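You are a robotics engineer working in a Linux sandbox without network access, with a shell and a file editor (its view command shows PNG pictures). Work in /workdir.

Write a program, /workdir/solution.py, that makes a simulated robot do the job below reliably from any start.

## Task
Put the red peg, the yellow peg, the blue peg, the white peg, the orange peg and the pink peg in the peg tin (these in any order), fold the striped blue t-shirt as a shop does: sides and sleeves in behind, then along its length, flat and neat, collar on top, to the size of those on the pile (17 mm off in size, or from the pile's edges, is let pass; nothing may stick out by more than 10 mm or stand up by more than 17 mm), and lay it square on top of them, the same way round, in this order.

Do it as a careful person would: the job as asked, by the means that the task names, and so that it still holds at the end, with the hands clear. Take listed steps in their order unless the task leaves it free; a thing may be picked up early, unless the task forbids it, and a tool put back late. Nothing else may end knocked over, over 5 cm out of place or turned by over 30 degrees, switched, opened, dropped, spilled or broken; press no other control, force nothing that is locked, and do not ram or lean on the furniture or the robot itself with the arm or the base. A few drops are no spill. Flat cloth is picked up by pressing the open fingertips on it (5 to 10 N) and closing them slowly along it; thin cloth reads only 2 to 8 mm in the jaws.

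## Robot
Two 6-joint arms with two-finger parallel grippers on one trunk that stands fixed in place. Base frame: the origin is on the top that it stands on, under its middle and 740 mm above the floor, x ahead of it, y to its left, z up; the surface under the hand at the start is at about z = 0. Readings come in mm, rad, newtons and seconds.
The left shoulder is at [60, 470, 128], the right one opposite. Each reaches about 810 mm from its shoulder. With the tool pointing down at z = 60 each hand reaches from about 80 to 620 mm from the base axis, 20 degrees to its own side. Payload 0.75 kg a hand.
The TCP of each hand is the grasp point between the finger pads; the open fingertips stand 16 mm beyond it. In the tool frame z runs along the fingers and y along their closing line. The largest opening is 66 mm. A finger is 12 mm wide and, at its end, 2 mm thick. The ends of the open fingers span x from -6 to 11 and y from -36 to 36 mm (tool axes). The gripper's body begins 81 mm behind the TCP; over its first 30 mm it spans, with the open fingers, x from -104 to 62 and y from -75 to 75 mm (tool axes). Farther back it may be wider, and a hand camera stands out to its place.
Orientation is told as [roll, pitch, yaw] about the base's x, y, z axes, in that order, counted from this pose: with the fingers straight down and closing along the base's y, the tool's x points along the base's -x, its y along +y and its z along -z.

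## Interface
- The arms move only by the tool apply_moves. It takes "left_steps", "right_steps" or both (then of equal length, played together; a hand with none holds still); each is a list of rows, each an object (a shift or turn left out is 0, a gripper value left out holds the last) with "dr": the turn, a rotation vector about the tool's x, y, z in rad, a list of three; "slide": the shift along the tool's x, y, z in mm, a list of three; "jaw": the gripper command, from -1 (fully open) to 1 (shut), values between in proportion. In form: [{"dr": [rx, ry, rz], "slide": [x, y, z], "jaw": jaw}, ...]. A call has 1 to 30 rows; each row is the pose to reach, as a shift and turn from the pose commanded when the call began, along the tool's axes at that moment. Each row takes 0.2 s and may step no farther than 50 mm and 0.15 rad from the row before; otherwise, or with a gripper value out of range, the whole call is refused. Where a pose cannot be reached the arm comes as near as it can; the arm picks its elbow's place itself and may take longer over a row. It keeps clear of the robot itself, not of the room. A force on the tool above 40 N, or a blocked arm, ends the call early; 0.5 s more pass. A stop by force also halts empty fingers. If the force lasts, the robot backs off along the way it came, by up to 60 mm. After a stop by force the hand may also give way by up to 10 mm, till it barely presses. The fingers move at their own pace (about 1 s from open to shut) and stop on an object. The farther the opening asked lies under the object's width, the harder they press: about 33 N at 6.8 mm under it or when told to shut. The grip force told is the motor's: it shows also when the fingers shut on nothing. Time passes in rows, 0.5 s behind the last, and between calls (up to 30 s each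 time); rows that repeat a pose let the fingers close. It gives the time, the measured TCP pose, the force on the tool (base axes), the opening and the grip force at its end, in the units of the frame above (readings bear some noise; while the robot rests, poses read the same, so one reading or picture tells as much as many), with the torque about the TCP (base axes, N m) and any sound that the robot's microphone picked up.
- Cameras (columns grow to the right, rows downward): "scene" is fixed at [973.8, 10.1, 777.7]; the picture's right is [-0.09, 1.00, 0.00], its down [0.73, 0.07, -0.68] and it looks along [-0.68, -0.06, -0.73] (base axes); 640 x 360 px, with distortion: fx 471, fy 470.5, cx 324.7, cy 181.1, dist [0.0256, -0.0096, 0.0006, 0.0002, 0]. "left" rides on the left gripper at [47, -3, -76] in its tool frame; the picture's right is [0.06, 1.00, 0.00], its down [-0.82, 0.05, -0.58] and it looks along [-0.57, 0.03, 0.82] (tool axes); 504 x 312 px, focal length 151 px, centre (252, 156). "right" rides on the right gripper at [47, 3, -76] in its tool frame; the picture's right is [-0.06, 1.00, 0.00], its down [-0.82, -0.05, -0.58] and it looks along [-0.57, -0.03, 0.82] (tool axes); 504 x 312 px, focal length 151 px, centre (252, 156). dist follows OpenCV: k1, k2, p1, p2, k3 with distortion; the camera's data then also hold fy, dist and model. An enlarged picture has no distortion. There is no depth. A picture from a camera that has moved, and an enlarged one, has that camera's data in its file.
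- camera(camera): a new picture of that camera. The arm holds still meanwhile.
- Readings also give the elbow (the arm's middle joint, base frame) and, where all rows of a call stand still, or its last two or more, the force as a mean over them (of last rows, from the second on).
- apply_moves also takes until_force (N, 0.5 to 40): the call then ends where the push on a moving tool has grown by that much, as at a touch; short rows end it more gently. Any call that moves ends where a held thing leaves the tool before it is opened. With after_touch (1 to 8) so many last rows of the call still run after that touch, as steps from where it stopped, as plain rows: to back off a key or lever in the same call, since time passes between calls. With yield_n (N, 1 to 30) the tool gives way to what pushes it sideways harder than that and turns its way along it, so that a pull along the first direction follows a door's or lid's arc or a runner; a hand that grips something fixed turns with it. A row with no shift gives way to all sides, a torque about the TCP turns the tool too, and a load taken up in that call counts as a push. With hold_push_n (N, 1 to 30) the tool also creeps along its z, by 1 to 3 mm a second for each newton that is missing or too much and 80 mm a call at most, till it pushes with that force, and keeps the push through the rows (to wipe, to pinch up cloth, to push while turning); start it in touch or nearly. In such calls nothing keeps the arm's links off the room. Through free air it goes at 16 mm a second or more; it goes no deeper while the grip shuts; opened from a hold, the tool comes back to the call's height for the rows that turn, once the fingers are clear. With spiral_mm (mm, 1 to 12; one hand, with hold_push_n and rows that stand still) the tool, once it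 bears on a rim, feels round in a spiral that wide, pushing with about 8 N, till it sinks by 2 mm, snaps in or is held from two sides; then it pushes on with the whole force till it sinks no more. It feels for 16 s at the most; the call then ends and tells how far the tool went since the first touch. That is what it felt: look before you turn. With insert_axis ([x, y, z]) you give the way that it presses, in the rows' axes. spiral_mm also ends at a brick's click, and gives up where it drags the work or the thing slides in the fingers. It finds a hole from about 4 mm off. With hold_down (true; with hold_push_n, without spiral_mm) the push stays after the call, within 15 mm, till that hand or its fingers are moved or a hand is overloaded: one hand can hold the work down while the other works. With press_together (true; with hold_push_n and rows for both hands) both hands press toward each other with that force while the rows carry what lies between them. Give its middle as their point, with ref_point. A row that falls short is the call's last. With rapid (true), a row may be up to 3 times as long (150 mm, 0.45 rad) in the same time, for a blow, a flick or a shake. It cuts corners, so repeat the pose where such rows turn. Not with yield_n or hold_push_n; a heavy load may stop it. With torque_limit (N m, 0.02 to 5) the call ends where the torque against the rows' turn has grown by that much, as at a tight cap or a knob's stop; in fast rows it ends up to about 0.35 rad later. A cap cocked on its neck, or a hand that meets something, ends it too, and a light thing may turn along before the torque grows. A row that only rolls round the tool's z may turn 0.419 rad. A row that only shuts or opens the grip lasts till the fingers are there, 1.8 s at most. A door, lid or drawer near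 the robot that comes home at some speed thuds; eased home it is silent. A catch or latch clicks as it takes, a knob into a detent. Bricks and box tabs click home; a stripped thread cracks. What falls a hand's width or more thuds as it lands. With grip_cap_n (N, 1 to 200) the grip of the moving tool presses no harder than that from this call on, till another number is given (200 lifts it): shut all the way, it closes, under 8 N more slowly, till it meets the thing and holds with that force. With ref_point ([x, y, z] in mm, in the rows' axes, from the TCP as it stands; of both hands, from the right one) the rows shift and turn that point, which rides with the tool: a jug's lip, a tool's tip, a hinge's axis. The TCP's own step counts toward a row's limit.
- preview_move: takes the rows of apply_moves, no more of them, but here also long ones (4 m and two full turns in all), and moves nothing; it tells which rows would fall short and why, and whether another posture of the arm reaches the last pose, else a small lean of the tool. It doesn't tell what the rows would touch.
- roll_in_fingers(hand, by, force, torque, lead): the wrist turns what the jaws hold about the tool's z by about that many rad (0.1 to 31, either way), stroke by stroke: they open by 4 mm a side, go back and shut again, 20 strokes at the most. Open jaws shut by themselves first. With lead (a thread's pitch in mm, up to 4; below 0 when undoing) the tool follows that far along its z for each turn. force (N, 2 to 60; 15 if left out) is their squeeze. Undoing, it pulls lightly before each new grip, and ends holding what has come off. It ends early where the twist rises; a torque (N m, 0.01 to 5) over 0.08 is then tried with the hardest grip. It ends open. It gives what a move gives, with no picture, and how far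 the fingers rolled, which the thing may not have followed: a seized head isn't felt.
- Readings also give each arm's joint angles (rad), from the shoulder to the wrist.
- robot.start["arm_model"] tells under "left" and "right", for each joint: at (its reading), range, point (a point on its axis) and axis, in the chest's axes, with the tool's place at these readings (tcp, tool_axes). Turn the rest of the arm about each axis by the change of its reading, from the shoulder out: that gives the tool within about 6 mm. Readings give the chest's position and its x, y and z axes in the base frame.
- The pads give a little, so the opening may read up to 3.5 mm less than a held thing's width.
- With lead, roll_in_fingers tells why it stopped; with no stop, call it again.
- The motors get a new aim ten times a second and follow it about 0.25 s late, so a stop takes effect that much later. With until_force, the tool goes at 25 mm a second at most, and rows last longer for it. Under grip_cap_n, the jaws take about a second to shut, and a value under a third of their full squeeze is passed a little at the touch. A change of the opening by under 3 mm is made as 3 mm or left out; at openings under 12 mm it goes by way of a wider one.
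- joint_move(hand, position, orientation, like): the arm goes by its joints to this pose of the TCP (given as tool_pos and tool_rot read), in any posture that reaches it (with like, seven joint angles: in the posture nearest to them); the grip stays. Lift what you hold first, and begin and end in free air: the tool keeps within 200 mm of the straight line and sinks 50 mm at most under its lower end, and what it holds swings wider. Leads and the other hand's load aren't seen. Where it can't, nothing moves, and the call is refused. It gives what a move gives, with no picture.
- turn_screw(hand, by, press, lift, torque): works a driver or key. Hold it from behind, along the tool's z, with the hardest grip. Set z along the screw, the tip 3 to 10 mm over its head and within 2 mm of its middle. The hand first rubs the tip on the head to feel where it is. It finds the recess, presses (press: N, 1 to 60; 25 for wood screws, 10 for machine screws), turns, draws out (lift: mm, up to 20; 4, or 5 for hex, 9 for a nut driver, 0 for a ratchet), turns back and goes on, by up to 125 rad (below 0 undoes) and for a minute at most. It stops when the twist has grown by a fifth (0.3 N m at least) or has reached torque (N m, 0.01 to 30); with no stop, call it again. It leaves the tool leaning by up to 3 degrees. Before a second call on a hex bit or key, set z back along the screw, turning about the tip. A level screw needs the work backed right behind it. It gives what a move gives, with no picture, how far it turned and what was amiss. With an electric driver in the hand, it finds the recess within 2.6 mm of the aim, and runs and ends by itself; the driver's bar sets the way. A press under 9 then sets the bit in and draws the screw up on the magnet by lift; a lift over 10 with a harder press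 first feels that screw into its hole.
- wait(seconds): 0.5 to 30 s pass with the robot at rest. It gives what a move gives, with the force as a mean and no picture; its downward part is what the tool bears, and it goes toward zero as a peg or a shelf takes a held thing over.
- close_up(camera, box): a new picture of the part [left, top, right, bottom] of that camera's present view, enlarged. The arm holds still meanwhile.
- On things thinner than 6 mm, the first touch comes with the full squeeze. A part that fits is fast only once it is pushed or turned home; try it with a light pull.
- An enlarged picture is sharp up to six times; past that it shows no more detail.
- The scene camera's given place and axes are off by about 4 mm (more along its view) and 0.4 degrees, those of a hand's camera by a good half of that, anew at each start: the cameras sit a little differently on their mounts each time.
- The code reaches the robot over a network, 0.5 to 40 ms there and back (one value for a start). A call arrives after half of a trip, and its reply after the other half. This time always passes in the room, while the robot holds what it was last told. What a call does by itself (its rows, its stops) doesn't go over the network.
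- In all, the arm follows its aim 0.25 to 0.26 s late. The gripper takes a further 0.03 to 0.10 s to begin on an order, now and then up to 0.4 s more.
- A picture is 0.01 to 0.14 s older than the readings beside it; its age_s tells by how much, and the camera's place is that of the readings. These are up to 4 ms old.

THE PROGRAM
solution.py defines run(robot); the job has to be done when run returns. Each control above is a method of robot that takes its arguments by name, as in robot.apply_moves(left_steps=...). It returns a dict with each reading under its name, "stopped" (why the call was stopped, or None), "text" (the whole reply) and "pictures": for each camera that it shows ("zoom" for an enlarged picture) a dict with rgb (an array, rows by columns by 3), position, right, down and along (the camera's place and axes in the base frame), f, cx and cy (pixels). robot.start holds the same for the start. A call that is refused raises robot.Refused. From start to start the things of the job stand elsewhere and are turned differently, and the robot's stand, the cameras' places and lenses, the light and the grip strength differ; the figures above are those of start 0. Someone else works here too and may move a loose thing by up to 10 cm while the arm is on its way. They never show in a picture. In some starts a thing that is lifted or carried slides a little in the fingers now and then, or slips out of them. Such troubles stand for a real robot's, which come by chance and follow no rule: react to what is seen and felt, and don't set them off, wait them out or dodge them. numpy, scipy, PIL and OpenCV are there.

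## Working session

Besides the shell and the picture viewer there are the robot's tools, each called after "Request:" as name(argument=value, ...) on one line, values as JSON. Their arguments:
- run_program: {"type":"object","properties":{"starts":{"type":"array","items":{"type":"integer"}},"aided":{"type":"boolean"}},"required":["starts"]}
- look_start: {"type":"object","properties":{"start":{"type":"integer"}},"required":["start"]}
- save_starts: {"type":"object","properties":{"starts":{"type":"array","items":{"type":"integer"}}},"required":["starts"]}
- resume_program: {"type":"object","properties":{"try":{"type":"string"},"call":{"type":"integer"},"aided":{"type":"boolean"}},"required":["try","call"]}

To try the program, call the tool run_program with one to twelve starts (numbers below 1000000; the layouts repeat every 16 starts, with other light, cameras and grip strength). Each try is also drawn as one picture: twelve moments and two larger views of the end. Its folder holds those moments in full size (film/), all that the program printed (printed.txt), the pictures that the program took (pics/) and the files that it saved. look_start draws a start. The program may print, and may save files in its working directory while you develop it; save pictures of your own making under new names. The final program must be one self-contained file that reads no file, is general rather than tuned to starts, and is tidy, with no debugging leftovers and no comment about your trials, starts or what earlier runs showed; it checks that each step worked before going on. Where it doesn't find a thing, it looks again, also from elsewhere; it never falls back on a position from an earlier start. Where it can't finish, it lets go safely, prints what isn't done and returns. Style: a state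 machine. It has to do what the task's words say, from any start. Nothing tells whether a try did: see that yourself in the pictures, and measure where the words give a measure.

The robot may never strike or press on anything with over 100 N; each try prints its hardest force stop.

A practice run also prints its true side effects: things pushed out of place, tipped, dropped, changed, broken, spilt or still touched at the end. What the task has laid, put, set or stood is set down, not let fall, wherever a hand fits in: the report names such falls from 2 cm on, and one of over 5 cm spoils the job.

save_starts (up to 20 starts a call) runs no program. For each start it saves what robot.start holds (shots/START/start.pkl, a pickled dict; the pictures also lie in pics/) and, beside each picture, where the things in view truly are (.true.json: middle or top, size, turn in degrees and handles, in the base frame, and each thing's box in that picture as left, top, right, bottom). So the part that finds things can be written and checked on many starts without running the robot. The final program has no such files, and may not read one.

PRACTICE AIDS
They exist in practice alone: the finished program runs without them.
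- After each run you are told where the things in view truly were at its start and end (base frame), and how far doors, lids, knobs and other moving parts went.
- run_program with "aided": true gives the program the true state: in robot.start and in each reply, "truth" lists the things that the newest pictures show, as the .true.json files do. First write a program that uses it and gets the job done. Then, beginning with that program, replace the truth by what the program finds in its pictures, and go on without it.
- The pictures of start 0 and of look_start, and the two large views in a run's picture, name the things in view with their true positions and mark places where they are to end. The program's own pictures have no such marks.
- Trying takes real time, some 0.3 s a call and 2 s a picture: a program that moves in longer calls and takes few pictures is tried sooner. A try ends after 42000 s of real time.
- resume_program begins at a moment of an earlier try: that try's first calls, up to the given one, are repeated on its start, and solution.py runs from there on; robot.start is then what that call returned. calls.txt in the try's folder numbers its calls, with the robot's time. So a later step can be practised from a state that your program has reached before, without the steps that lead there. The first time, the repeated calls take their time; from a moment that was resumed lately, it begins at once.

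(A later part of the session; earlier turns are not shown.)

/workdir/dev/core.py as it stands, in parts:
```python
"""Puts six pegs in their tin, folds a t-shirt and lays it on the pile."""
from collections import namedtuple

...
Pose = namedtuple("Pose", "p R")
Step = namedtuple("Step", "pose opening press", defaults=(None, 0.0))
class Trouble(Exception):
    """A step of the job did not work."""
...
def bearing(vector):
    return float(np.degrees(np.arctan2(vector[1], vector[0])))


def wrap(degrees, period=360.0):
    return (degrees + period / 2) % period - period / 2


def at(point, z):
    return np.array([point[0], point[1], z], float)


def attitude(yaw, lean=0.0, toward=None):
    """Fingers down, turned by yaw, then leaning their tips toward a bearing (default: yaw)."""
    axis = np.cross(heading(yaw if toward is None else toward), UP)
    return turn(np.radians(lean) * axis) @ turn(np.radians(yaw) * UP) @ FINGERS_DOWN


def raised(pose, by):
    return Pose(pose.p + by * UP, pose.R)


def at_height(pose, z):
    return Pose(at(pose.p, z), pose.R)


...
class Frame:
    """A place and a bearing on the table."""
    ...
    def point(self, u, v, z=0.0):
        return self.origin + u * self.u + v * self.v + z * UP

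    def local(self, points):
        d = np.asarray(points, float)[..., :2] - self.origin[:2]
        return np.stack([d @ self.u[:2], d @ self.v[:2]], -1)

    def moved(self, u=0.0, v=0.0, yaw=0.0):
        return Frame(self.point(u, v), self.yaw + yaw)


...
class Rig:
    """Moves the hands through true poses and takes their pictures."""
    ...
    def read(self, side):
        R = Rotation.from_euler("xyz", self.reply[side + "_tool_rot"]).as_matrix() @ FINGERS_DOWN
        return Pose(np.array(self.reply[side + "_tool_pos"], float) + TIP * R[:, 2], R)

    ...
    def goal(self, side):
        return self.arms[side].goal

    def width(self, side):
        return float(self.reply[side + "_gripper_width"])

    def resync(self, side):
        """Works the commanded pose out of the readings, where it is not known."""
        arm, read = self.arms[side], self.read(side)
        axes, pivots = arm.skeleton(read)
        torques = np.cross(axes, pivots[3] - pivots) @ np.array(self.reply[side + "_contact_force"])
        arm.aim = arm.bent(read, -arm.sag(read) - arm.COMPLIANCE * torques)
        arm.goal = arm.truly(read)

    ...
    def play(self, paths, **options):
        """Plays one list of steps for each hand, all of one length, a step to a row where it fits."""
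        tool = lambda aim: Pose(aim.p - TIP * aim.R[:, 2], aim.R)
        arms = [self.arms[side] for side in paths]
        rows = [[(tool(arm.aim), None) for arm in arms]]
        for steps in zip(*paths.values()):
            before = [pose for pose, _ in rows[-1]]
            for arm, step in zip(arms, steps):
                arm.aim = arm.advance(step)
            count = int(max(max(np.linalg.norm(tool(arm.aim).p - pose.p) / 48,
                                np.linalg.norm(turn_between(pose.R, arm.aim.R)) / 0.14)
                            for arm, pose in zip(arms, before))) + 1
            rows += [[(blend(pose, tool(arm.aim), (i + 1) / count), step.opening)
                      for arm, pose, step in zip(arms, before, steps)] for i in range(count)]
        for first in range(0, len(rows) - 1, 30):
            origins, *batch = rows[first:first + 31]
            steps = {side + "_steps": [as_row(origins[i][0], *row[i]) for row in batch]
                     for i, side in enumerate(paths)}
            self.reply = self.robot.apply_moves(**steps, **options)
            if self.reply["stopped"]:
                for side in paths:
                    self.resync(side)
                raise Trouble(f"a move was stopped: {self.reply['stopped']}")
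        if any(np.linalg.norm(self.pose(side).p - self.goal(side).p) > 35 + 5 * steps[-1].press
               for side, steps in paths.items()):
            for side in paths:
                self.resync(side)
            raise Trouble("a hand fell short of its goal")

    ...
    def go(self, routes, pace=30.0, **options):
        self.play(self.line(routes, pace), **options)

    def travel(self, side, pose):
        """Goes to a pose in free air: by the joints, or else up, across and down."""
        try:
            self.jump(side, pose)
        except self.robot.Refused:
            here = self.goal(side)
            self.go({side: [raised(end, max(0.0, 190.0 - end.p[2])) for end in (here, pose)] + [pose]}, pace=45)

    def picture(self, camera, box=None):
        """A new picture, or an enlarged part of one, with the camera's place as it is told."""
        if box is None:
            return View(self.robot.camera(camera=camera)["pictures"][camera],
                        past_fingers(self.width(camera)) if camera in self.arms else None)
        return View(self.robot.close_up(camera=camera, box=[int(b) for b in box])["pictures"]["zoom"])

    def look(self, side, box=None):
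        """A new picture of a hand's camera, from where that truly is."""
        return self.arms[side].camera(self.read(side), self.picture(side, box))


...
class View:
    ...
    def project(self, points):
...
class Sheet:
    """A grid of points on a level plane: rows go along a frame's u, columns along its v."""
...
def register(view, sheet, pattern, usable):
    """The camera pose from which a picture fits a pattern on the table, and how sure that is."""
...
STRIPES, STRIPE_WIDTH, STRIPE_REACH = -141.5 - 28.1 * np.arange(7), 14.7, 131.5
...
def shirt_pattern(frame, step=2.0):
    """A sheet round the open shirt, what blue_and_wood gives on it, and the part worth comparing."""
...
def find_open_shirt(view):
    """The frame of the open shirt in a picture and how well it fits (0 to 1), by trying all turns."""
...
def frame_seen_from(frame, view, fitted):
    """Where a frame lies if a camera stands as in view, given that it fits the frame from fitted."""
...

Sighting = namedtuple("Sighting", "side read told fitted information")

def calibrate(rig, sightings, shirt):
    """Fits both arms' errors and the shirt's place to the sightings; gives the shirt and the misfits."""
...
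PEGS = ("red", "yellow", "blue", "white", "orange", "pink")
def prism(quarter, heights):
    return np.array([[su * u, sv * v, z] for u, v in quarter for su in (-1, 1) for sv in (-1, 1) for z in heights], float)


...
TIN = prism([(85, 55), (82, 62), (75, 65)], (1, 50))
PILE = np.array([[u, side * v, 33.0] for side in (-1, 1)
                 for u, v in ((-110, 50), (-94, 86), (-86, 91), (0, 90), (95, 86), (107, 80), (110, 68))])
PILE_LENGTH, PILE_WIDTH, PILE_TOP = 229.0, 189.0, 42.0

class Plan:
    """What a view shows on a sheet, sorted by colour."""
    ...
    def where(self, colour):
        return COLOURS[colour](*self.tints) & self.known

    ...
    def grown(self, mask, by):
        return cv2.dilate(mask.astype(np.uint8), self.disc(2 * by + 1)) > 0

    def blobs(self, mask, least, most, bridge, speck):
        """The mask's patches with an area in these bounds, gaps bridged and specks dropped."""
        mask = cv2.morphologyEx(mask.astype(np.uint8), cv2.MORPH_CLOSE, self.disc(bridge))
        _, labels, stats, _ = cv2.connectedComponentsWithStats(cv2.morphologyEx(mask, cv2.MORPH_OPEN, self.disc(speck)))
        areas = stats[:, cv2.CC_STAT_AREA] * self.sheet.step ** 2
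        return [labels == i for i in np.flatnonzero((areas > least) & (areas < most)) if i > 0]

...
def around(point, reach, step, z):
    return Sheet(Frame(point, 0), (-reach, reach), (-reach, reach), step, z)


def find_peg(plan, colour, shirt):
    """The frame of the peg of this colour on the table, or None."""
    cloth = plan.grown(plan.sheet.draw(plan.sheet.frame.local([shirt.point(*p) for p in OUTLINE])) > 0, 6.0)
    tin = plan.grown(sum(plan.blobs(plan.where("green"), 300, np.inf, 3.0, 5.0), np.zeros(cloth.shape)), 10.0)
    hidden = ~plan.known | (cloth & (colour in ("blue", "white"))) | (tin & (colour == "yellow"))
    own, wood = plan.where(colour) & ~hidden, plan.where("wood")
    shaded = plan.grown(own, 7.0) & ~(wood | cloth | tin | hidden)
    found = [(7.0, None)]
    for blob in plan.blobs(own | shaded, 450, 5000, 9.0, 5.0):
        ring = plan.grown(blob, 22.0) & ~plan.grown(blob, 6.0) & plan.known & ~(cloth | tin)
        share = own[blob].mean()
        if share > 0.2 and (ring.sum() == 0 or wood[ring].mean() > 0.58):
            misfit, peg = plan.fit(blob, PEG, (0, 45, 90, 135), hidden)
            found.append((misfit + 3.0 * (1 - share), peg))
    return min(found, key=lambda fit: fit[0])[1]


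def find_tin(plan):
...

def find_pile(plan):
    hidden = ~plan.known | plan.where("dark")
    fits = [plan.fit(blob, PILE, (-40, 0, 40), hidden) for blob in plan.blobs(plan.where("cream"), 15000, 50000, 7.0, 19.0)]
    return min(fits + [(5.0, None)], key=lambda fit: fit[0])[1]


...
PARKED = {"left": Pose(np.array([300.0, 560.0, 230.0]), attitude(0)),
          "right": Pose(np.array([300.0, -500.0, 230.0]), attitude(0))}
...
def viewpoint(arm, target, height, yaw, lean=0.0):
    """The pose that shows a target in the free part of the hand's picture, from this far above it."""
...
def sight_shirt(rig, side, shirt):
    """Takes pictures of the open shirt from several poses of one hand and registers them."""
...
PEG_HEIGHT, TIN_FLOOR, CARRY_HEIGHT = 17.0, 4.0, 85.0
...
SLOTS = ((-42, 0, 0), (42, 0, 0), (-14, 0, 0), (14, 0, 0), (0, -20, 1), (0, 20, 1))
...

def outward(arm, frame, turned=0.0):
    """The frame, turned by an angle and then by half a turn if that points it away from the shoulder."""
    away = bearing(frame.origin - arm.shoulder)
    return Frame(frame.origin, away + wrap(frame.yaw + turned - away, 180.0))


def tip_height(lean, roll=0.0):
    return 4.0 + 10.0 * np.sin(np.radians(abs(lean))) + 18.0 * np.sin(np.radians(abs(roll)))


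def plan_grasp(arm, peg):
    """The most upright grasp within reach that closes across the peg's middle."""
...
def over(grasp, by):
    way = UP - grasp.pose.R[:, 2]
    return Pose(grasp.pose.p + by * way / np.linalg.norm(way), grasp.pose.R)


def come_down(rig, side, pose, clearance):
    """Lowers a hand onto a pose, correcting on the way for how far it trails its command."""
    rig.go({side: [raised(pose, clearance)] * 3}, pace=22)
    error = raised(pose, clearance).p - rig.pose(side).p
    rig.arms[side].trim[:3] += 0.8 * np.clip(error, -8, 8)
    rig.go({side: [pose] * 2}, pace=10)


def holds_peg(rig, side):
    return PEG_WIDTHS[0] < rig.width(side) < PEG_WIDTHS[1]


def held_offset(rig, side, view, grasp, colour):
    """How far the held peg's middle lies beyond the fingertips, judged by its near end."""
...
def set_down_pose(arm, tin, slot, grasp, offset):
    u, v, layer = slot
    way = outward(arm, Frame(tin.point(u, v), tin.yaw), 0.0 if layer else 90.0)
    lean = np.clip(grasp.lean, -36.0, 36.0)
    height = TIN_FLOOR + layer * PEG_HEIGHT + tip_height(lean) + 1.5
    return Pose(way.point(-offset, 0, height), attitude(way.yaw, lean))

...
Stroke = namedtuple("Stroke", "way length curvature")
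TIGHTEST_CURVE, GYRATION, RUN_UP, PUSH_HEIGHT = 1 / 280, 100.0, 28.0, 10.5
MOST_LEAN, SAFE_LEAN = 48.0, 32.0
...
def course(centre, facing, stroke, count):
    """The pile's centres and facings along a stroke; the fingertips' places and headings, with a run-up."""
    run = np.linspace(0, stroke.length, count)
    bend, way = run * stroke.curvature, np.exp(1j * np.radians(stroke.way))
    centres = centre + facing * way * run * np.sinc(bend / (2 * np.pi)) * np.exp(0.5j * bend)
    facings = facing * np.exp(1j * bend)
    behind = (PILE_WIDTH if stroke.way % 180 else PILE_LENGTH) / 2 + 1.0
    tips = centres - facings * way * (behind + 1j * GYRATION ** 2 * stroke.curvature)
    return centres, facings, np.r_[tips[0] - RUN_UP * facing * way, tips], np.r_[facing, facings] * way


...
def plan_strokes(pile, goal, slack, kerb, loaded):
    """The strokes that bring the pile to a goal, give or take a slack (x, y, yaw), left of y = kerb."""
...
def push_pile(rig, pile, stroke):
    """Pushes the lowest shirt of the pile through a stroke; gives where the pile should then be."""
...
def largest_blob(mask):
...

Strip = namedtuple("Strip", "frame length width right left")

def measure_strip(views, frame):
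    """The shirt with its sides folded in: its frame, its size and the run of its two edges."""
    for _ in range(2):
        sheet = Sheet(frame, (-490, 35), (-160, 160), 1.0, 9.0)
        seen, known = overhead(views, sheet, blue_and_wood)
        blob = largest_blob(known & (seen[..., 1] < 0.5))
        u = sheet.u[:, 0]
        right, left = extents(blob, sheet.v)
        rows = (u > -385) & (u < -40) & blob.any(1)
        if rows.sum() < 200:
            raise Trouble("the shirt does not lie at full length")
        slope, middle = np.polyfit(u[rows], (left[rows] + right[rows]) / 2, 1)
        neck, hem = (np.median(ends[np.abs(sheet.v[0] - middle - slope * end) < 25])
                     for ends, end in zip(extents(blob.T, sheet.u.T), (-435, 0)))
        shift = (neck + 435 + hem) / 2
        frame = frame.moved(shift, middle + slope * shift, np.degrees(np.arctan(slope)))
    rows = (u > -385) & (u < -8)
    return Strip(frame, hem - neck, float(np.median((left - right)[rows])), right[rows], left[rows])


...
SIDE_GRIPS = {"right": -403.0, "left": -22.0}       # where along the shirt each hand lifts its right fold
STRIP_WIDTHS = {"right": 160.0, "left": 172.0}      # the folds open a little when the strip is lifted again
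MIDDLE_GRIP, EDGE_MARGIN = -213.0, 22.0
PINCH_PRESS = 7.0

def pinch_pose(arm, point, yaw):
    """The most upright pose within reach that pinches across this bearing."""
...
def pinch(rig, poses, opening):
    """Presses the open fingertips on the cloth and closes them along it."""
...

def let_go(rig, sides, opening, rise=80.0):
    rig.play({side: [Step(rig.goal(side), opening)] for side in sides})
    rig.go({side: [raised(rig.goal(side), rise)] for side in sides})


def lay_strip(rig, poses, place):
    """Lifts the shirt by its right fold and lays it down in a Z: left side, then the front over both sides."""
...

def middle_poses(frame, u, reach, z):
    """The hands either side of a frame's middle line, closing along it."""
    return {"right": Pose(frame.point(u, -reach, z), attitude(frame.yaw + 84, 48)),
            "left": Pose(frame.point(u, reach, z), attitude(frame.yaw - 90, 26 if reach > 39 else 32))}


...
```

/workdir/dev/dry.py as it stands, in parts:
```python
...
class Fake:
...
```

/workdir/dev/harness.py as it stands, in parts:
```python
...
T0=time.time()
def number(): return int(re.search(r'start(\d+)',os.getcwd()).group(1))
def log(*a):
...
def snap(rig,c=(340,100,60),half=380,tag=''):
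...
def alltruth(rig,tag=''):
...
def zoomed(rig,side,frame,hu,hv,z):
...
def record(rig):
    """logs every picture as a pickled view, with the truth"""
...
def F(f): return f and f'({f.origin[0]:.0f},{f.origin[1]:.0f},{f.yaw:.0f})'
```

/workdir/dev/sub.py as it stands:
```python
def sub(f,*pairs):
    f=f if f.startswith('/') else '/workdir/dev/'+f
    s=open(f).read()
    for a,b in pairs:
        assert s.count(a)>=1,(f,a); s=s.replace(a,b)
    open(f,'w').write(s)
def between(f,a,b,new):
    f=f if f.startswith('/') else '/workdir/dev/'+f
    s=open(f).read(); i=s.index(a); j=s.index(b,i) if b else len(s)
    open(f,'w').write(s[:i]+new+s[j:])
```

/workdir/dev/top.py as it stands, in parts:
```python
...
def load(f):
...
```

```bash
cd /workdir/dev; python3 - <<'E'
from sub import *
sub('parts/20_arm.py',('''                for side in paths:
                    self.resync(side)
                raise Trouble(f"a move was stopped''','''                for side in paths:
                    self.resync(side)
                if "until_force" in options:
                    return
                raise Trouble(f"a move was stopped'''))
between('parts/52_pegs.py','def come_down','def holds_peg','''def come_down(rig, side, pose, clearance, **options):
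    """Lowers a hand onto a pose, correcting on the way for how far it trails its command."""
    rig.go({side: [raised(pose, clearance)] * 3}, pace=22)
    error = raised(pose, clearance).p - rig.pose(side).p
    rig.arms[side].trim[:3] += 0.5 * np.clip(error, -8, 8)
    rig.go({side: [pose] * 2}, pace=10, **options)


''')
sub('parts/45_things.py',('def find_peg(plan, colour, shirt):\n    """The frame of the peg of this colour on the table, or None."""','def find_peg(plan, colour, shirt, ruled_out=()):\n    """The frame of the peg of this colour on the table, or None."""'),
 ('''            found.append((misfit + 3.0 * (1 - share), peg))''','''            if peg is not None and all(np.linalg.norm(peg.origin - place) > 12 for place in ruled_out):
                found.append((misfit + 3.0 * (1 - share), peg))'''))
between('parts/45_things.py','def find_pile',None,'''def find_pile(plan, yaw):
    """The frame of the pile with its cream shirt on top, turned about as given, or None."""
    hidden = ~plan.known | plan.where("dark")
    fits = [plan.fit(blob, PILE, (yaw - 40, yaw, yaw + 40), hidden)
            for blob in plan.blobs(plan.where("cream"), 15000, 50000, 7.0, 19.0)]
    return facing_like(min(fits + [(5.0, None)], key=lambda fit: fit[0])[1], yaw)


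def find_loaded_pile(plan, yaw):
    """The same with the blue shirt on top."""
    hidden = ~plan.known | plan.where("dark")
    fits = [plan.fit(blob, PACKET, (yaw - 20, yaw + 20), hidden)
            for blob in plan.blobs(plan.where("cloth") | plan.where("cream"), 25000, 70000, 9.0, 19.0)]
    return facing_like(min(fits + [(9.0, None)], key=lambda fit: fit[0])[1], yaw)
''')
sub('parts/45_things.py',('''    "wood":''','''    "cloth": lambda light, red, blue: (blue > 0.3) & (red < -0.12) & (light > -1.6),
    "wood":'''),('PILE_LENGTH, PILE_WIDTH, PILE_TOP =','PACKET = prism([(114, 75), (100, 92)], (46, 66))\nPILE_LENGTH, PILE_WIDTH, PILE_TOP ='),
('''def find_peg(''','''def facing_like(frame, yaw):
    """The frame, turned by half a turn if that brings it nearer to a bearing."""
    return frame and Frame(frame.origin, yaw + wrap(frame.yaw - yaw, 180.0))


def find_peg('''))
between('parts/52_pegs.py','def outward','def tip_height','''def outward(arm, frame, turned=0.0):
    """The frame, turned by an angle and pointing away from the arm's shoulder."""
    return facing_like(frame.moved(yaw=turned), bearing(frame.origin - arm.shoulder))


''')
s=open('parts/60_strip.py').read()+'''

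def measure_packet(view, pile):
    """How far the folded shirt reaches beyond the pile's edges: at the collar, the fold, the right and the left."""
    plan = Plan(view, Sheet(pile, (-170, 170), (-150, 150), 1.0, 56.0))
    blue = plan.where("cloth") & ~plan.where("cream")
    last_stripe = plan.grown(blue, STRIPE_WIDTH + 4) & plan.where("cream") & (plan.sheet.u > 60)
    blob = largest_blob(sum(plan.blobs(blue | last_stripe, 2000, np.inf, 25.0, 7.0), np.zeros(blue.shape)))
    u, v = plan.sheet.u[blob], plan.sheet.v[blob]
    return np.array([-u.min(), u.max(), -v.min(), v.max()]) - np.repeat([PILE_LENGTH, PILE_WIDTH], 2) / 2
'''
open('parts/60_strip.py','w').write(s)
sub('parts/65_fold.py',('{"right": 160.0, "left": 172.0}      # the folds open a little when the strip is lifted again','{"right": 176.0, "left": 178.0}'),
 ('MIDDLE_GRIP, EDGE_MARGIN = -213.0, 22.0\n','MIDDLE_GRIP, EDGE_MARGIN, MIDDLE_TENSION = -218.0, 38.0, 7.0\nPINCH_LEANS, HANG_LEANS = np.array([38.0, 22.0]), np.array([62.0, 38.0])    # right and left\nLAY_SHIFT = -4.0\nCLOTH_WIDTHS = (1.2, 12.0)      # what the jaws read on cloth\n'))
between('parts/65_fold.py','def middle_poses',None,'''def middle_poses(frame, u, reach, z, twist=0.0):
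    """The hands either side of a frame's middle line, closing along it; twist turns the held cloth inward."""
    right, left = PINCH_LEANS + twist * (HANG_LEANS - PINCH_LEANS)
    return {"right": Pose(frame.point(u, -reach, z), attitude(frame.yaw + 84, right)),
            "left": Pose(frame.point(u, reach, z), attitude(frame.yaw - 90, left))}


def follow(rig, waypoints, pace):
    rig.go({side: [poses[side] for poses in waypoints] for side in rig.arms}, pace=pace)


def lay_on_pile(rig, strip, grip, pile):
    """Lifts the strip by its middle and draws it down on the pile, so that the hem's half goes under."""
    reach, top = grip + MIDDLE_TENSION, pile.moved(v=LAY_SHIFT)
    follow(rig, [middle_poses(strip, MIDDLE_GRIP, grip + 2, 20), middle_poses(strip, MIDDLE_GRIP - 20, reach, 130, 0.5),
                 middle_poses(strip, MIDDLE_GRIP - 40, reach, 240, 1), middle_poses(top, -150, reach, PILE_TOP + 235, 1)], 30)
    follow(rig, [middle_poses(top, u, reach, PILE_TOP + z, twist)
                 for u, z, twist in ((-125, 200, 1), (-25, 115, 1), (62, 38, 0.5), (87, 24, 0))], 20)
    rig.play({side: [Step(rig.goal(side), 50.0)] for side in rig.arms})
    follow(rig, [middle_poses(top, 108, reach, PILE_TOP + 27), middle_poses(top, 100, reach + 25, 150)], 14)
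''')
sub('parts/65_fold.py',('''def let_go(''','''def holds_cloth(rig):
    return all(CLOTH_WIDTHS[0] < rig.width(side) < CLOTH_WIDTHS[1] for side in rig.arms)


def let_go('''))
sub('parts/10_head.py',('from collections import namedtuple','from collections import Counter, namedtuple'))
E
cat > parts/80_job.py <<'E'


# ---------------------------------------------------------------- the job

TABLE = Frame((0.0, 0.0), 0.0)
PEG_AREA = ((90.0, 760.0), (-510.0, 160.0))
PEG_LOOKOUTS = ((470, -330), (450, -150), (260, -230), (400, 0), (250, -60))
SHIRT_LOOKOUTS = ((380, 200), (380, 0), (380, 400))
PILE_LOOKOUTS = ((400, 570), (440, 440), (320, 660), (300, 300))
TOLERANCE = 17.0


class Job:
    """Each state does one step, checks it and gives the next state."""

    def __init__(self, robot):
        self.rig = Rig(robot)
        self.right, self.left = self.rig.arms["right"], self.rig.arms["left"]
        self.shirt = self.tin = self.strip = self.pile = self.home = None
        self.colour = self.grasp = None
        self.lying, self.stowed, self.ruled_out = {}, set(), []
        self.put_back = {}      # where the hands set down what they hold if a step fails
        self.to_do = ["put the pegs in the tin", "fold the shirt's sides in", "lay the folded shirt square on the pile"]

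    def run(self):
        # After a trouble: how often the state may fail, where to take it up again, and where to go on without it.
        remedies = {
            self.find_shirt: (3, self.find_shirt, None),
            self.check_tin: (3, self.check_tin, None),
            self.find_pegs: (2, self.check_tin, self.fold_sides),
            self.pick_peg: (10, self.find_pegs, self.fold_sides),
            self.stow_peg: (8, self.check_tin, self.fold_sides),
            self.fold_sides: (3, self.fold_sides, None),
            self.check_strip: (2, self.check_strip, None),
            self.fetch_pile: (3, self.fetch_pile, self.return_pile),
            self.fold_onto_pile: (3, self.check_strip, self.return_pile),
            self.check_packet: (2, self.check_packet, self.return_pile),
            self.return_pile: (3, self.return_pile, None)}
        state, failures = self.find_shirt, Counter()
        while state is not None:
            try:
                state = state()
            except (Trouble, self.rig.robot.Refused) as trouble:
                print(f"{state.__name__}: {trouble}")
                self.make_safe()
                failures[state] += 1
                allowed, again, without = remedies[state]
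                state = again if failures[state] < allowed else without
        self.make_safe()
        print("Not done: " + "; ".join(self.to_do) if self.to_do else "Done.")

    def make_safe(self):
        """Sets down what the hands hold, opens them and lifts them clear."""
        rig, held, self.put_back = self.rig, self.put_back, {}
        moves = [lambda: rig.go({side: [at_height(rig.goal(side), max(rig.goal(side).p[2], CARRY_HEIGHT)),
                                        at_height(pose, CARRY_HEIGHT), raised(pose, 4)] for side, pose in held.items()}),
                 lambda: rig.play({side: [Step(rig.goal(side), 42.0)] for side in held})] if held else []
        moves.append(lambda: rig.go({side: [at_height(rig.goal(side), max(rig.goal(side).p[2], 150.0))] for side in rig.arms}))
        for move in moves:
            try:
                move()
            except (Trouble, rig.robot.Refused) as trouble:
                print(f"make_safe: {trouble}")

    def done(self, task):
        self.to_do = [other for other in self.to_do if not other.startswith(task)]

    def park(self, *sides):
        for side in sides:
            self.rig.travel(side, PARKED[side])

    def look_down(self, side, target, height, yaw):
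        self.rig.travel(side, viewpoint(self.rig.arms[side], target, height, yaw))
        return self.rig.look(side)

    # ------------------------------------------------------------ bearings

    def shirt_views(self):
        yield self.rig.picture("scene")
        for target in SHIRT_LOOKOUTS:
            yield self.look_down("left", at(target, 0), 400, -90)

    def find_shirt(self):
        """Finds the open shirt, and uses its print to learn the errors of both arms."""
        self.park("left", "right")
        shirt = next(filter(None, map(locate_open_shirt, self.shirt_views())), None)
        if shirt is None:
            raise Trouble("the open shirt was not found")
        sightings = []
        for side in self.rig.arms:
            sightings += sight_shirt(self.rig, side, shirt)
            self.park(side)
        self.shirt, misfits = calibrate(self.rig, sightings, shirt)
        good = Counter(sighting.side for sighting, misfit in zip(sightings, misfits) if misfit < 30)
        if min(good[side] for side in self.rig.arms) < 3:
            raise Trouble("the hands' pictures of the shirt do not agree")
        return self.find_pegs

    # ------------------------------------------------------------ pegs

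    def peg_views(self):
        """Pictures of the right hand's part of the table, each taken only when it is asked for."""
        self.park("right")
        whole = self.rig.picture("scene")
        corners = whole.project([[x, y, 0] for x in PEG_AREA[0] for y in (-460.0, 30.0)])
        box = np.r_[np.maximum(corners.min(0), 0), np.minimum(corners.max(0), whole.rgb.shape[1::-1])]
        if (box[2:] - box[:2] > 40).all():
            yield self.rig.picture("scene", box)
        yield whole
        for target in PEG_LOOKOUTS:
            yield self.look_down("right", at(target, 0), 330, 80)

    def in_tin(self, peg):
        return self.tin is not None and (np.abs(self.tin.local(peg.origin)) < (90, 70)).all()

    def tin_in(self, view):
        return facing_like(find_tin(Plan(view, Sheet(TABLE, *PEG_AREA, 2.0, 30.0))), self.tin.yaw if self.tin else 0.0)

    def check_tin(self):
        """Looks into the tin: where it stands and which pegs are in it."""
        guess = self.tin or next(filter(None, map(self.tin_in, self.peg_views())), None)
        view = guess and self.look_down("right", guess.point(0, 0, 20), 260, outward(self.right, guess, 90).yaw)
        self.tin = view and self.tin_in(view)
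        if self.tin is None:
            raise Trouble("the tin was not found")
        plan = Plan(view, Sheet(self.tin, (-76, 76), (-56, 56), 1.0, 22.0))
        self.stowed = {colour for colour in PEGS if plan.blobs(plan.where(colour), 70, np.inf, 5.0, 3.0)}
        if len(self.stowed) < len(PEGS):
            return self.pick_peg if self.lying else self.find_pegs
        self.done("put the pegs")
        return self.fold_sides

    def find_pegs(self):
        self.lying, missing = {}, set(PEGS) - self.stowed
        for view in self.peg_views():
            self.tin = self.tin or self.tin_in(view)
            plan = Plan(view, Sheet(TABLE, *PEG_AREA, 1.5, 9.0))
            for colour in missing - set(self.lying):
                peg = find_peg(plan, colour, self.shirt, self.ruled_out)
                if peg is not None and not self.in_tin(peg):
                    self.lying[colour] = peg
            if len(self.lying) == len(missing):
                break
        if not self.lying:
            raise Trouble("seen neither in the tin nor on the table: " + ", ".join(sorted(missing)))
        return self.pick_peg if self.stowed else self.check_tin

    def pick_peg(self):
        rig = self.rig
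        self.colour = min(self.lying, key=lambda colour: np.linalg.norm(self.lying[colour].origin - self.right.shoulder))
        peg = self.lying.pop(self.colour)
        for _ in range(4):
            guess, hover = peg, over(plan_grasp(self.right, peg), 80)
            rig.travel("right", raised(hover, 40))
            rig.go({"right": [Step(hover, 42.0), hover]})
            peg = find_peg(Plan(rig.look("right"), around(guess.origin, 160, 1.0, 9.0)), self.colour, self.shirt)
            if peg is None or self.in_tin(peg):
                self.ruled_out.append(guess.origin)
                raise Trouble(f"the {self.colour} peg is not where it was seen")
            if np.linalg.norm(peg.origin - guess.origin) < 30 and abs(wrap(peg.yaw - guess.yaw, 180)) < 20:
                break
        self.grasp = plan_grasp(self.right, peg)
        come_down(rig, "right", self.grasp.pose, 28)
        rig.play({"right": [Step(self.grasp.pose, 0.0)]})
        rig.go({"right": [raised(self.grasp.pose, 12), at_height(self.grasp.pose, CARRY_HEIGHT)]}, pace=25)
        if not holds_peg(rig, "right"):
            raise Trouble(f"the {self.colour} peg was not caught")
        self.put_back = {"right": self.grasp.pose}
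        return self.stow_peg

    def sight_tin(self):
        """Looks at the tin from just over it, and from higher up if it has gone from there."""
        for height in (125.0, 200.0, 125.0, 260.0, 125.0):
            way = outward(self.right, self.tin, 90)
            self.rig.go({"right": [Pose(way.point(-8, 0, height), attitude(way.yaw))] * 3}, pace=40)
            view = self.rig.look("right")
            tin = self.tin_in(view)
            if tin is not None:
                self.tin = tin
                if np.linalg.norm(tin.origin - way.origin) < 35 and height < 150:
                    return view
        raise Trouble("the tin is not where it was seen")

    def stow_peg(self):
        rig = self.rig
        offset = held_offset(rig, "right", self.sight_tin(), self.grasp, self.colour)
        pose = set_down_pose(self.right, self.tin, SLOTS[len(self.stowed)], self.grasp, offset)
        rig.go({"right": [at_height(pose, CARRY_HEIGHT)]})
        come_down(rig, "right", pose, 65 - pose.p[2], until_force=16.0)
        if not holds_peg(rig, "right"):
            raise Trouble(f"the {self.colour} peg was lost on the way")
        if rig.pose("right").p[2] > pose.p[2] + 24:
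            raise Trouble(f"the {self.colour} peg met something on its way into the tin")
        self.put_back = {}
        let_go(rig, ["right"], 28.0, 120 - pose.p[2])
        self.stowed.add(self.colour)
        return self.pick_peg if self.lying else self.check_tin

    # ------------------------------------------------------------ the shirt

    def fold_sides(self):
        rig = self.rig
        self.park("right")
        views = (self.look_down("left", self.shirt.point(u, 0), 330, self.shirt.yaw - 90) for u in (-225, -300, -150))
        shirt = next(filter(None, map(locate_open_shirt, views)), None)
        if shirt is None:
            raise Trouble("the shirt does not lie open")
        if np.linalg.norm(shirt.origin - self.shirt.origin) > 10 or abs(wrap(shirt.yaw - self.shirt.yaw)) > 2:
            self.shirt = shirt
        poses = {side: pinch_pose(rig.arms[side], self.shirt.point(u, 6 - STRIP_WIDTHS[side] / 2, 3), self.shirt.yaw)
                 for side, u in SIDE_GRIPS.items()}
        for side, pose in poses.items():
            rig.travel(side, raised(pose, 120))
        self.put_back = poses
        pinch(rig, poses, 40.0)
        if not holds_cloth(rig):
            raise Trouble("a hand did not catch the cloth")
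        tin_edge = max(self.tin.point(*corner)[1] for corner in TIN)
        place = Frame((545.0, max(40.0, tin_edge + 110)), -1.0)
        lay_strip(rig, poses, place)
        self.put_back = {}
        let_go(rig, poses, 40.0)
        self.strip = Strip(place, 0.0, 0.0)
        return self.check_strip

    def check_strip(self):
        rig, place = self.rig, self.strip.frame
        rig.go({side: [viewpoint(rig.arms[side], place.point(-220, 30 * sign, 9), 290, -90 * sign, 18)] * 2
                for side, sign in (("left", 1), ("right", -1))}, pace=45)
        self.strip = measure_strip([rig.look(side) for side in rig.arms], place)
        if abs(self.strip.width - PILE_WIDTH) > 30:
            raise Trouble(f"the shirt is {self.strip.width:.0f} mm wide with its sides in")
        self.done("fold the shirt's sides")
        return self.fetch_pile

    def sight_pile(self, find):
        """Looks for the pile where it should be, then round about."""
        for target in ([self.pile.origin] if self.pile else []) + list(PILE_LOOKOUTS):
            yaw = self.pile.yaw if self.pile else self.shirt.yaw
            for _ in range(2):
                pile = find(Plan(self.look_down("left", at(target, 40), 360, yaw - 90), around(target, 300, 2.0, 40.0)), yaw)
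                if pile is None:
                    break
                self.pile = pile
                if np.linalg.norm(pile.origin - at(target, 0)) < 45 and abs(pile.yaw - yaw) < 20:
                    return
                target, yaw = pile.origin, pile.yaw
        raise Trouble("the pile was not found")

    def slide_pile(self, find, goal, slack, kerb):
        """Pushes the pile to a goal, with a look after each stroke."""
        for _ in range(5):
            strokes = plan_strokes(self.pile, goal, slack, kerb, find is find_loaded_pile)
            if not strokes:
                break
            self.pile = push_pile(self.rig, self.pile, strokes[0])
            self.sight_pile(find)
        if np.linalg.norm(self.pile.origin - goal.origin) > 35 or abs(wrap(self.pile.yaw - goal.yaw)) > 16:
            raise Trouble("the pile did not come to its place")

    def fetch_pile(self):
        self.sight_pile(find_pile)
        if self.home is None:
            self.home = self.pile
            self.to_do.append("put the pile back in its place")
        edge = self.strip.frame.point(MIDDLE_GRIP, self.strip.width / 2)[1]
        self.slide_pile(find_pile, Frame((280.0, edge + 105), 0.0), (12, 12, 5), edge - 2)
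        return self.fold_onto_pile

    def fold_onto_pile(self):
        rig, grip = self.rig, self.strip.width / 2 - EDGE_MARGIN
        poses = middle_poses(self.strip.frame, MIDDLE_GRIP, grip, 6)
        rig.travel("left", raised(poses["left"], 150))
        self.put_back = poses
        pinch(rig, poses, 50.0)
        if not holds_cloth(rig):
            raise Trouble("a hand did not catch the cloth")
        lay_on_pile(rig, self.strip.frame, grip, self.pile)
        self.put_back = {}
        return self.check_packet

    def check_packet(self):
        self.rig.travel("right", Pose(np.array([330.0, -100.0, 200.0]), attitude(60, 20)))
        over_edges = measure_packet(self.look_down("left", self.pile.point(0, 0, 60), 340, self.pile.yaw - 90), self.pile)
        if max(np.abs(over_edges).max(), np.abs(over_edges.reshape(2, 2).sum(1)).max()) > TOLERANCE:
            raise Trouble(f"the shirt reaches {np.round(over_edges).tolist()} mm beyond the pile's edges")
        self.done("lay the folded shirt")
        self.pile_finder = find_loaded_pile
        return self.return_pile

    def return_pile(self):
        if self.home is not None:
            self.slide_pile(find_loaded_pile, self.home, (12, 12, 6), -np.inf)
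            self.done("put the pile back")
        return None


def run(robot):
    Job(robot).run()
E
python3 - <<'E'
from sub import *
sub('parts/40_shirt.py',('''Sighting = namedtuple''','''def locate_open_shirt(view):
    """The frame of the open shirt, or None if the picture does not show it so."""
    frame, score = find_open_shirt(view)
    fit = register(view, *shirt_pattern(frame)) if score > 0.35 else None
    return frame_seen_from(frame, view, fit[0]) if fit is not None and fit[2] < 0.3 else None


Sighting = namedtuple'''))
sub('parts/60_strip.py',('"frame length width right left"','"frame length width"'),(', right[rows], left[rows])',')'),("its frame, its size and the run of its two edges","its frame and its size"))
E
python3 build.py; cat > t8.py <<'E'
import pickle,glob
from core import *
np.set_printoptions(precision=1,suppress=True,linewidth=200)
for r in sorted(glob.glob('/workdir/runs/01[56]_*')):
  for f in glob.glob(r+'/packet.top'):
    v,p=pickle.load(open(f,'rb')); v.free=None
    try:
        q=find_loaded_pile(Plan(v,around(p.origin,300,2.0,40.)),p.yaw)
        print(r[-12:],measure_packet(v,p),q and (p.local(q.origin),round(q.yaw-p.yaw,1)))
    except Trouble as t: print(r,t)
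E
python3 t8.py; python3 tops.py packet 1.4 '016_*'
```

```text
015_start108 [-2.5 10.5  7.5  5.5] (array([4.6, 1.3]), -2.8)
015_start124 [-8.5 10.5 10.5 17.5] (array([1.5, 3.4]), 1.1)
/015_start44 [-7.5  7.5  4.5  3.5] None
/015_start60 [-3.5  4.5 17.5 16.5] (array([7.9, 2.7]), 12.8)
016_start108 [ 2.5 -1.5 13.5 10.5] (array([-2.1,  5.9]), -1.3)
/016_start12 [ 2.5 -1.5  8.5 14.5] (array([6. , 3.5]), -2.7)
016_start124 [-0.5  0.5 -2.5 13.5] (array([-0.1,  8. ]), -4.4)
/016_start28 [ 2.5 -1.5  0.5  8.5] (array([-3.7,  8.6]), 4.9)
/016_start44 [-1.5 -4.5  3.5 10.5] (array([ 2.9, 12.7]), -13.3)
/016_start60 [-6.5 -3.5 -3.5 10.5] None
/016_start76 [ 4.5  5.5 11.5 13.5] (array([-1.1,  5.1]), -2.7)
/016_start92 [-1.5  3.5  3.5  5.5] (array([ 4. , -1.7]), -4.2)
```

View /workdir/dev/m.png

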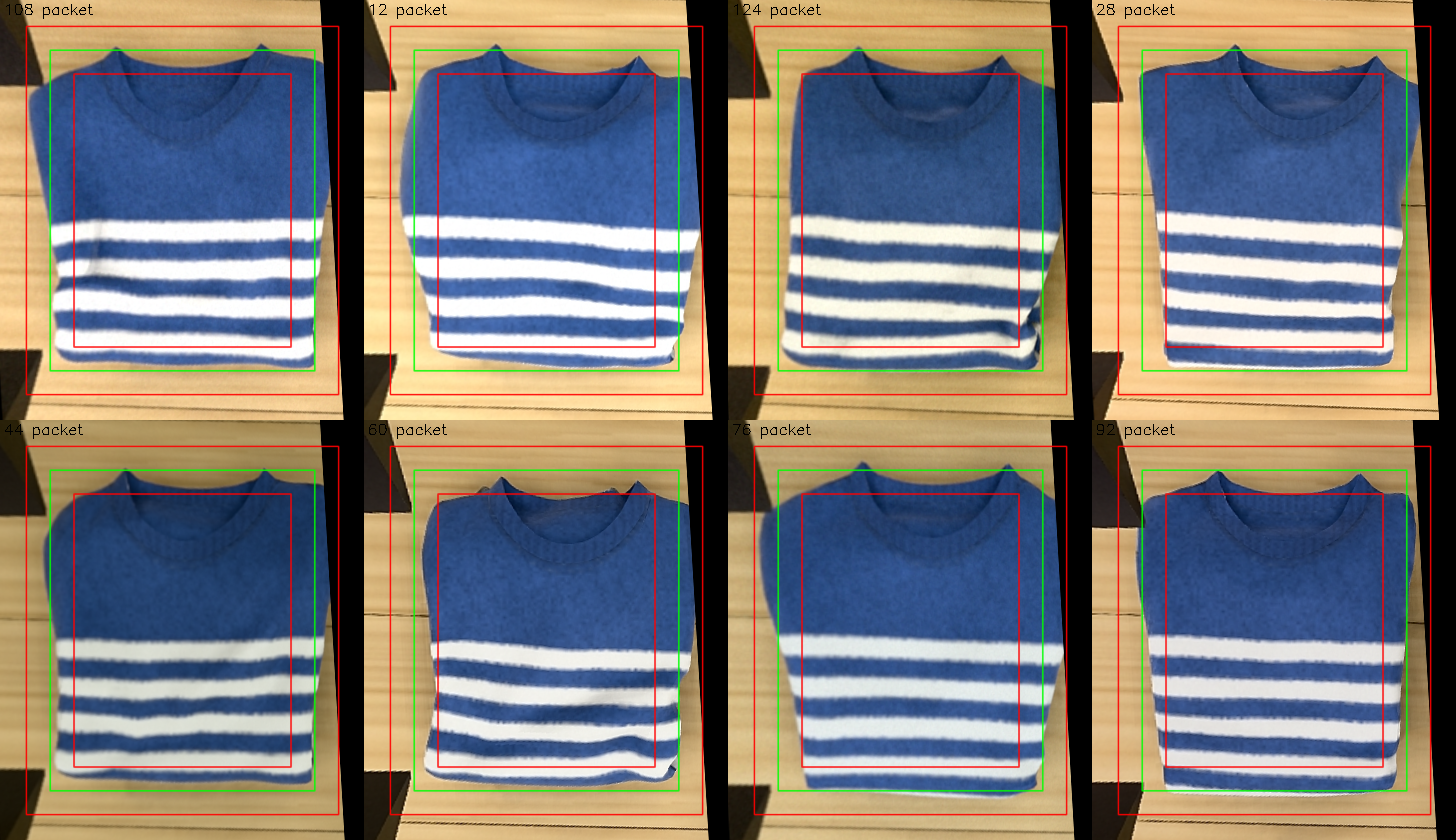

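```bash
cd /workdir/dev; python3 - <<'E'
from sub import *
between('parts/45_things.py','def find_loaded_pile',None,'''def find_loaded_pile(plan, yaw):
    """The same with the striped shirt on top, whose stripes tell how it is turned."""
    stripes = plan.where("cream")
    du, dv = np.gradient(cv2.GaussianBlur(stripes.astype(np.float32), (0, 0), 2.0))
    for blob in plan.blobs(plan.where("cloth") | stripes, 25000, 70000, 9.0, 19.0):
        across = np.angle(np.sum((du + 1j * dv)[~plan.grown(~blob, 15.0)] ** 2), True) / 2
        frame = facing_like(plan.sheet.frame.moved(yaw=across), yaw)
        spots = frame.local(plan.sheet.points[blob])
        if (np.abs(np.ptp(spots, axis=0) - (PILE_LENGTH, PILE_WIDTH)) < 60).all():
            return frame.moved(*(spots.min(0) + spots.max(0)) / 2)
    return None
''')
sub('parts/45_things.py',('PACKET = prism([(114, 75), (100, 92)], (46, 66))\n',''))
sub('parts/80_job.py',('def sight_pile(self, find):\n        """Looks for the pile where it should be, then round about."""\n','def sight_pile(self):\n        """Looks for the pile where it should be, then round about."""\n        find, level = (find_loaded_pile, 54.0) if self.loaded else (find_pile, 33.0)\n'),
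('''                pile = find(Plan(self.look_down("left", at(target, 40), 360, yaw - 90), around(target, 300, 2.0, 40.0)), yaw)''','''                view = self.look_down("left", at(target, 40), 390, yaw - 90)
                pile = find(Plan(view, around(target, 300, 2.0, level)), yaw)'''),
('def slide_pile(self, find, goal','def slide_pile(self, goal'),('find is find_loaded_pile','self.loaded'),('self.sight_pile(find)','self.sight_pile()'),('self.sight_pile(find_pile)','self.sight_pile()'),
('self.slide_pile(find_pile, ','self.slide_pile('),('self.slide_pile(find_loaded_pile, ','self.slide_pile('),('        self.pile_finder = find_loaded_pile\n',''),
('''        self.put_back = {}
        return self.check_packet''','''        self.put_back, self.loaded = {}, True
        return self.check_packet'''),('        self.colour = self.grasp = None\n','        self.colour, self.grasp, self.loaded = None, None, False\n'),('self.pile.point(0, 0, 60), 340,','self.pile.point(0, 0, 60), 370,'))
sub('parts/55_pile.py',('''    behind = (PILE_WIDTH if stroke.way % 180 else PILE_LENGTH) / 2 + 1.0''','''    behind = (PILE_WIDTH if stroke.way % 180 else PILE_LENGTH) / 2 - 4.0'''),('1 / 280, 100.0, 28.0, 10.5','1 / 280, 100.0, 33.0, 10.5'))
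E
python3 build.py; python3 t8.py
cat > spy.py <<'E'
"""the real job, with logging and extra pictures"""
from harness import *
import core,functools
def tap(name,show=repr):
    f=getattr(core,name)
    def g(*a,**k):
        r=f(*a,**k); log('   ',name,show(r)); return r
    setattr(core,name,g)
def after(name,fn):
    f=getattr(core,name)
    def g(*a,**k):
        r=f(*a,**k); fn(*a); return r
    setattr(core,name,g)
def taps():
    for n in ('find_peg','find_tin','find_pile','find_loaded_pile','locate_open_shirt'): tap(n,F)
    tap('held_offset'); tap('measure_packet',str); tap('measure_strip',lambda s:f'{F(s.frame)} {s.length} {s.width}'); tap('calibrate',lambda r:f'{F(r[0])} {np.array(r[1])}')
    tap('plan_strokes',lambda p:[(s.way,round(s.length),round(np.degrees(s.curvature*s.length))) for s in p]); tap('push_pile',F)
    after('come_down',lambda rig,side,*a:state(rig,'    down',[side])); after('pinch',lambda rig,*a:state(rig,'    shut')); after('lay_strip',lambda rig,*a:state(rig,'    laid'))
    after('follow',lambda rig,*a:state(rig,'    foll'))
    core.print=lambda *a:(log('PRINT',*a),print(*a))
def inspect(job,name,side=False):
    rig,pile=job.rig,job.pile
    rig.travel('left',viewpoint(job.left,pile.point(0,0,60),370,pile.yaw-90))
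    pickle.dump((zoomed(rig,'left',pile,150,130,60),pile),open(name+'.top','wb')); snap(rig,pile.point(0,0,50),190,name)
    if side:
        rig.go({'right':[Pose(pile.point(0,-250,150),attitude(pile.yaw+90,50)),Pose(pile.point(0,-250,85),attitude(pile.yaw+90,68))]},pace=45)
        pickle.dump((rig.look('right',(152,70,352,190)),pile),open(name+'.side','wb')); rig.go({'right':[Pose(pile.point(0,-280,170),attitude(pile.yaw+80,40))]},pace=45)
def spied(robot,hooks={}):
    taps(); job=Job(robot); job.rig.cam=robot.start['pictures']['scene']; record(job.rig)
    for name in ('find_shirt','check_tin','find_pegs','pick_peg','stow_peg','fold_sides','check_strip','fetch_pile','fold_onto_pile','check_packet','return_pile'):
        def wrap_(name,f):
            @functools.wraps(f)
            def g():
                log(name,job.rig.reply['clock'],f'rt={time.time()-T0:.0f}')
                if name in ('fold_sides','fetch_pile','fold_onto_pile','check_packet','return_pile'):
                    pickle.dump((job.rig.arms,job.rig.cam,{k:v for k,v in vars(job).items() if not callable(v) and k not in('rig','left','right')}),open(f'{name}.pkl','wb'))
                if name in hooks: hooks[name](job)
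                return f()
            return g
        setattr(job,name,wrap_(name,getattr(job,name)))
    return job
def restored(robot,fn,hooks={}):
    job=spied(robot,hooks); job.rig.arms,job.rig.cam,d=pickle.load(open(fn,'rb')); vars(job).update(d); job.right,job.left=job.rig.arms['right'],job.rig.arms['left']; return job
E
cat > ../solution.py <<'E'
import sys; sys.path.insert(0,'/workdir/dev')
from spy import *
def pat(job):
    rig,pile=job.rig,job.pile; inspect(job,'packet',True)
    P=[Pose(pile.point(u,v,62),attitude(pile.yaw)) for u,v in((95,-45),(95,45))]
    rig.travel('left',raised(P[0],90))
    for p in P: rig.go({'left':[Step(raised(p,45),66),p,Step(p,None,10),Step(p,None,10),raised(p,45)]},pace=15)
    inspect(job,'patted',True)
@guarded
def run(robot):
    k=[0,1,2,5,9,10,13,15].index(number())
    w,core.EDGE_MARGIN,l0,l1=[(176,38,(38,22),(62,38)),(174,30,(34,20),(65,42)),(178,45,(42,25),(58,36)),(172,38,(44,26),(60,38))][k%4]
    core.STRIP_WIDTHS.update(right=w,left=w+2); core.PINCH_LEANS,core.HANG_LEANS=np.array(l0,float),np.array(l1,float)
    job=spied(robot,{'return_pile':lambda job:job.loaded and not os.path.exists('packet.top') and pat(job)}); job.run(); alltruth(job.rig,'end')
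E
cat > dry2.py <<'E'
"""reach check of the cloth moves on every layout, with the truth for pictures"""
import sys,os,tempfile,pickle
sys.argv=sys.argv[:1]; exec(open('/workdir/dev/dry.py').read())
from core import *
H=[(391,589,-7),(316,586,30),(396,592,19),(387,627,31),(362,616,11),(351,577,-27),(388,586,-24),(480,472,7),(370,608,20),(419,562,33),(408,571,8),(309,608,-6),(354,540,16),(423,569,18),(449,590,2),(307,586,-11)]
for n in range(16):
    f=Fake(n); job=Job(f); rig=job.rig
    job.shirt=Frame(*[(s.origin,s.yaw) for s in [Frame(*pickle.load(open(f'/workdir/dev/cache/{n}.pkl','rb'))[0])]][0])
    t=[t for t in f.truth if t['name']=='peg tin']; job.tin=Frame(t[0]['centre'],t[0]['yaw']+90) if t else Frame((200,-200),0)
    core.locate_open_shirt=lambda v:job.shirt; core.measure_strip=lambda v,p:Strip(p,430,176); core.measure_packet=lambda *a:np.zeros(4)
    job.pile=Frame(H[n],H[n][2]); job.sight_pile=lambda:None
    pp=core.pinch; core.pinch=lambda rig,P,o:(print('  ',n,{s:(p.p.round().tolist(),round(np.degrees(np.arccos(-p.R[2,2]))),round(bearing(p.R[:,1])-90)) for s,p in P.items()}) if o==40 else 0,pp(rig,P,o))
    st=job.fold_sides
    while st: st=st()
    core.pinch=pp; print(n,job.to_do,round(f.t),job.strip.frame.origin)
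E
python3 dry.py 0; tail -5 /tmp/tmp*_start0/log.txt; rm -rf /tmp/tmp*_start*; python3 dry2.py
```

```text
015_start108 [-2.5 10.5  7.5  5.5] (array([8.9, 2.2]), 4.9)
015_start124 [-8.5 10.5 10.5 17.5] (array([11.2,  0.2]), -0.9)
/015_start44 [-7.5  7.5  4.5  3.5] (array([9.7, 1.9]), 5.4)
/015_start60 [-3.5  4.5 17.5 16.5] (array([ 5.9, -7.1]), -2.3)
016_start108 [ 2.5 -1.5 13.5 10.5] (array([-1.5, -5.2]), -0.6)
/016_start12 [ 2.5 -1.5  8.5 14.5] (array([-0.8, -0. ]), -2.5)
016_start124 [-0.5  0.5 -2.5 13.5] (array([4.4, 7.8]), -3.3)
/016_start28 [ 2.5 -1.5  0.5  8.5] (array([ 1.1, -3.6]), -3.4)
/016_start44 [-1.5 -4.5  3.5 10.5] (array([-0.2,  0.8]), 0.2)
/016_start60 [-6.5 -3.5 -3.5 10.5] (array([3.3, 5.5]), -2.9)
/016_start76 [ 4.5  5.5 11.5 13.5] (array([ 1.6, -1.9]), -1.5)
/016_start92 [-1.5  3.5  3.5  5.5] (array([ 4. , -3.9]), -2.2)
pick_peg: the blue peg was not caught
pick_peg: the blue peg was not caught
pick_peg: the blue peg was not caught
pick_peg: the blue peg was not caught
pick_peg: the blue peg was not caught
pick_peg: the blue peg was not caught
pick_peg: the blue peg was not caught
pick_peg: the blue peg was not caught
pick_peg: the blue peg was not caught
pick_peg: the blue peg was not caught
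check_strip: the shirt is 221 mm wide with its sides in
check_strip: the shirt is 242 mm wide with its sides in
Not done: put the pegs in the tin; fold the shirt's sides in; lay the folded shirt square on the pile
0 ok 184 calls 197 s 59 pics /tmp/tmpg8mpgucp_start0
   view 58 right None
    measure_strip (587,77,-13) 375.0 242.0
PRINT check_strip: the shirt is 242 mm wide with its sides in
PRINT Not done: put the pegs in the tin; fold the shirt's sides in; lay the folded shirt square on the pile
  T end top 8.0 open 1.0 own [[565, 33, 2], [566, 366, 2], [219, 452, 3], [219, -52, 3]] neck [131.0, 200.0, 2.0] 
   0 {'right': ([166.0, 120.0, 3.0], 28, 6), 'left': ([547.0, 118.0, 3.0], 8, 0)}
0 ['put the pegs in the tin'] 89 [545.  40.   0.]/workdir/dev/dry2.py:12: RuntimeWarning: invalid value encountered in arccos
  pp=core.pinch; core.pinch=lambda rig,P,o:(print('  ',n,{s:(p.p.round().tolist(),round(np.degrees(np.arccos(-p.R[2,2]))),round(bearing(p.R[:,1])-90)) for s,p in P.items()}) if o==40 else 0,pp(rig,P,o))
Traceback (most recent call last):
  File "/workdir/dev/dry2.py", line 14, in <module>
    while st: st=st()
                 ~~^^
  File "/workdir/dev/core.py", line 1200, in fold_sides
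    pinch(rig, poses, 40.0)
    ~~~~~^^^^^^^^^^^^^^^^^^
  File "/workdir/dev/dry2.py", line 12, in <lambda>
    pp=core.pinch; core.pinch=lambda rig,P,o:(print('  ',n,{s:(p.p.round().tolist(),round(np.degrees(np.arccos(-p.R[2,2]))),round(bearing(p.R[:,1])-90)) for s,p in P.items()}) if o==40 else 0,pp(rig,P,o))
                                                                                    ~~~~~^^^^^^^^^^^^^^^^^^^^^^^^^^^^^^^^^^
ValueError: cannot convert float NaN to integer
```

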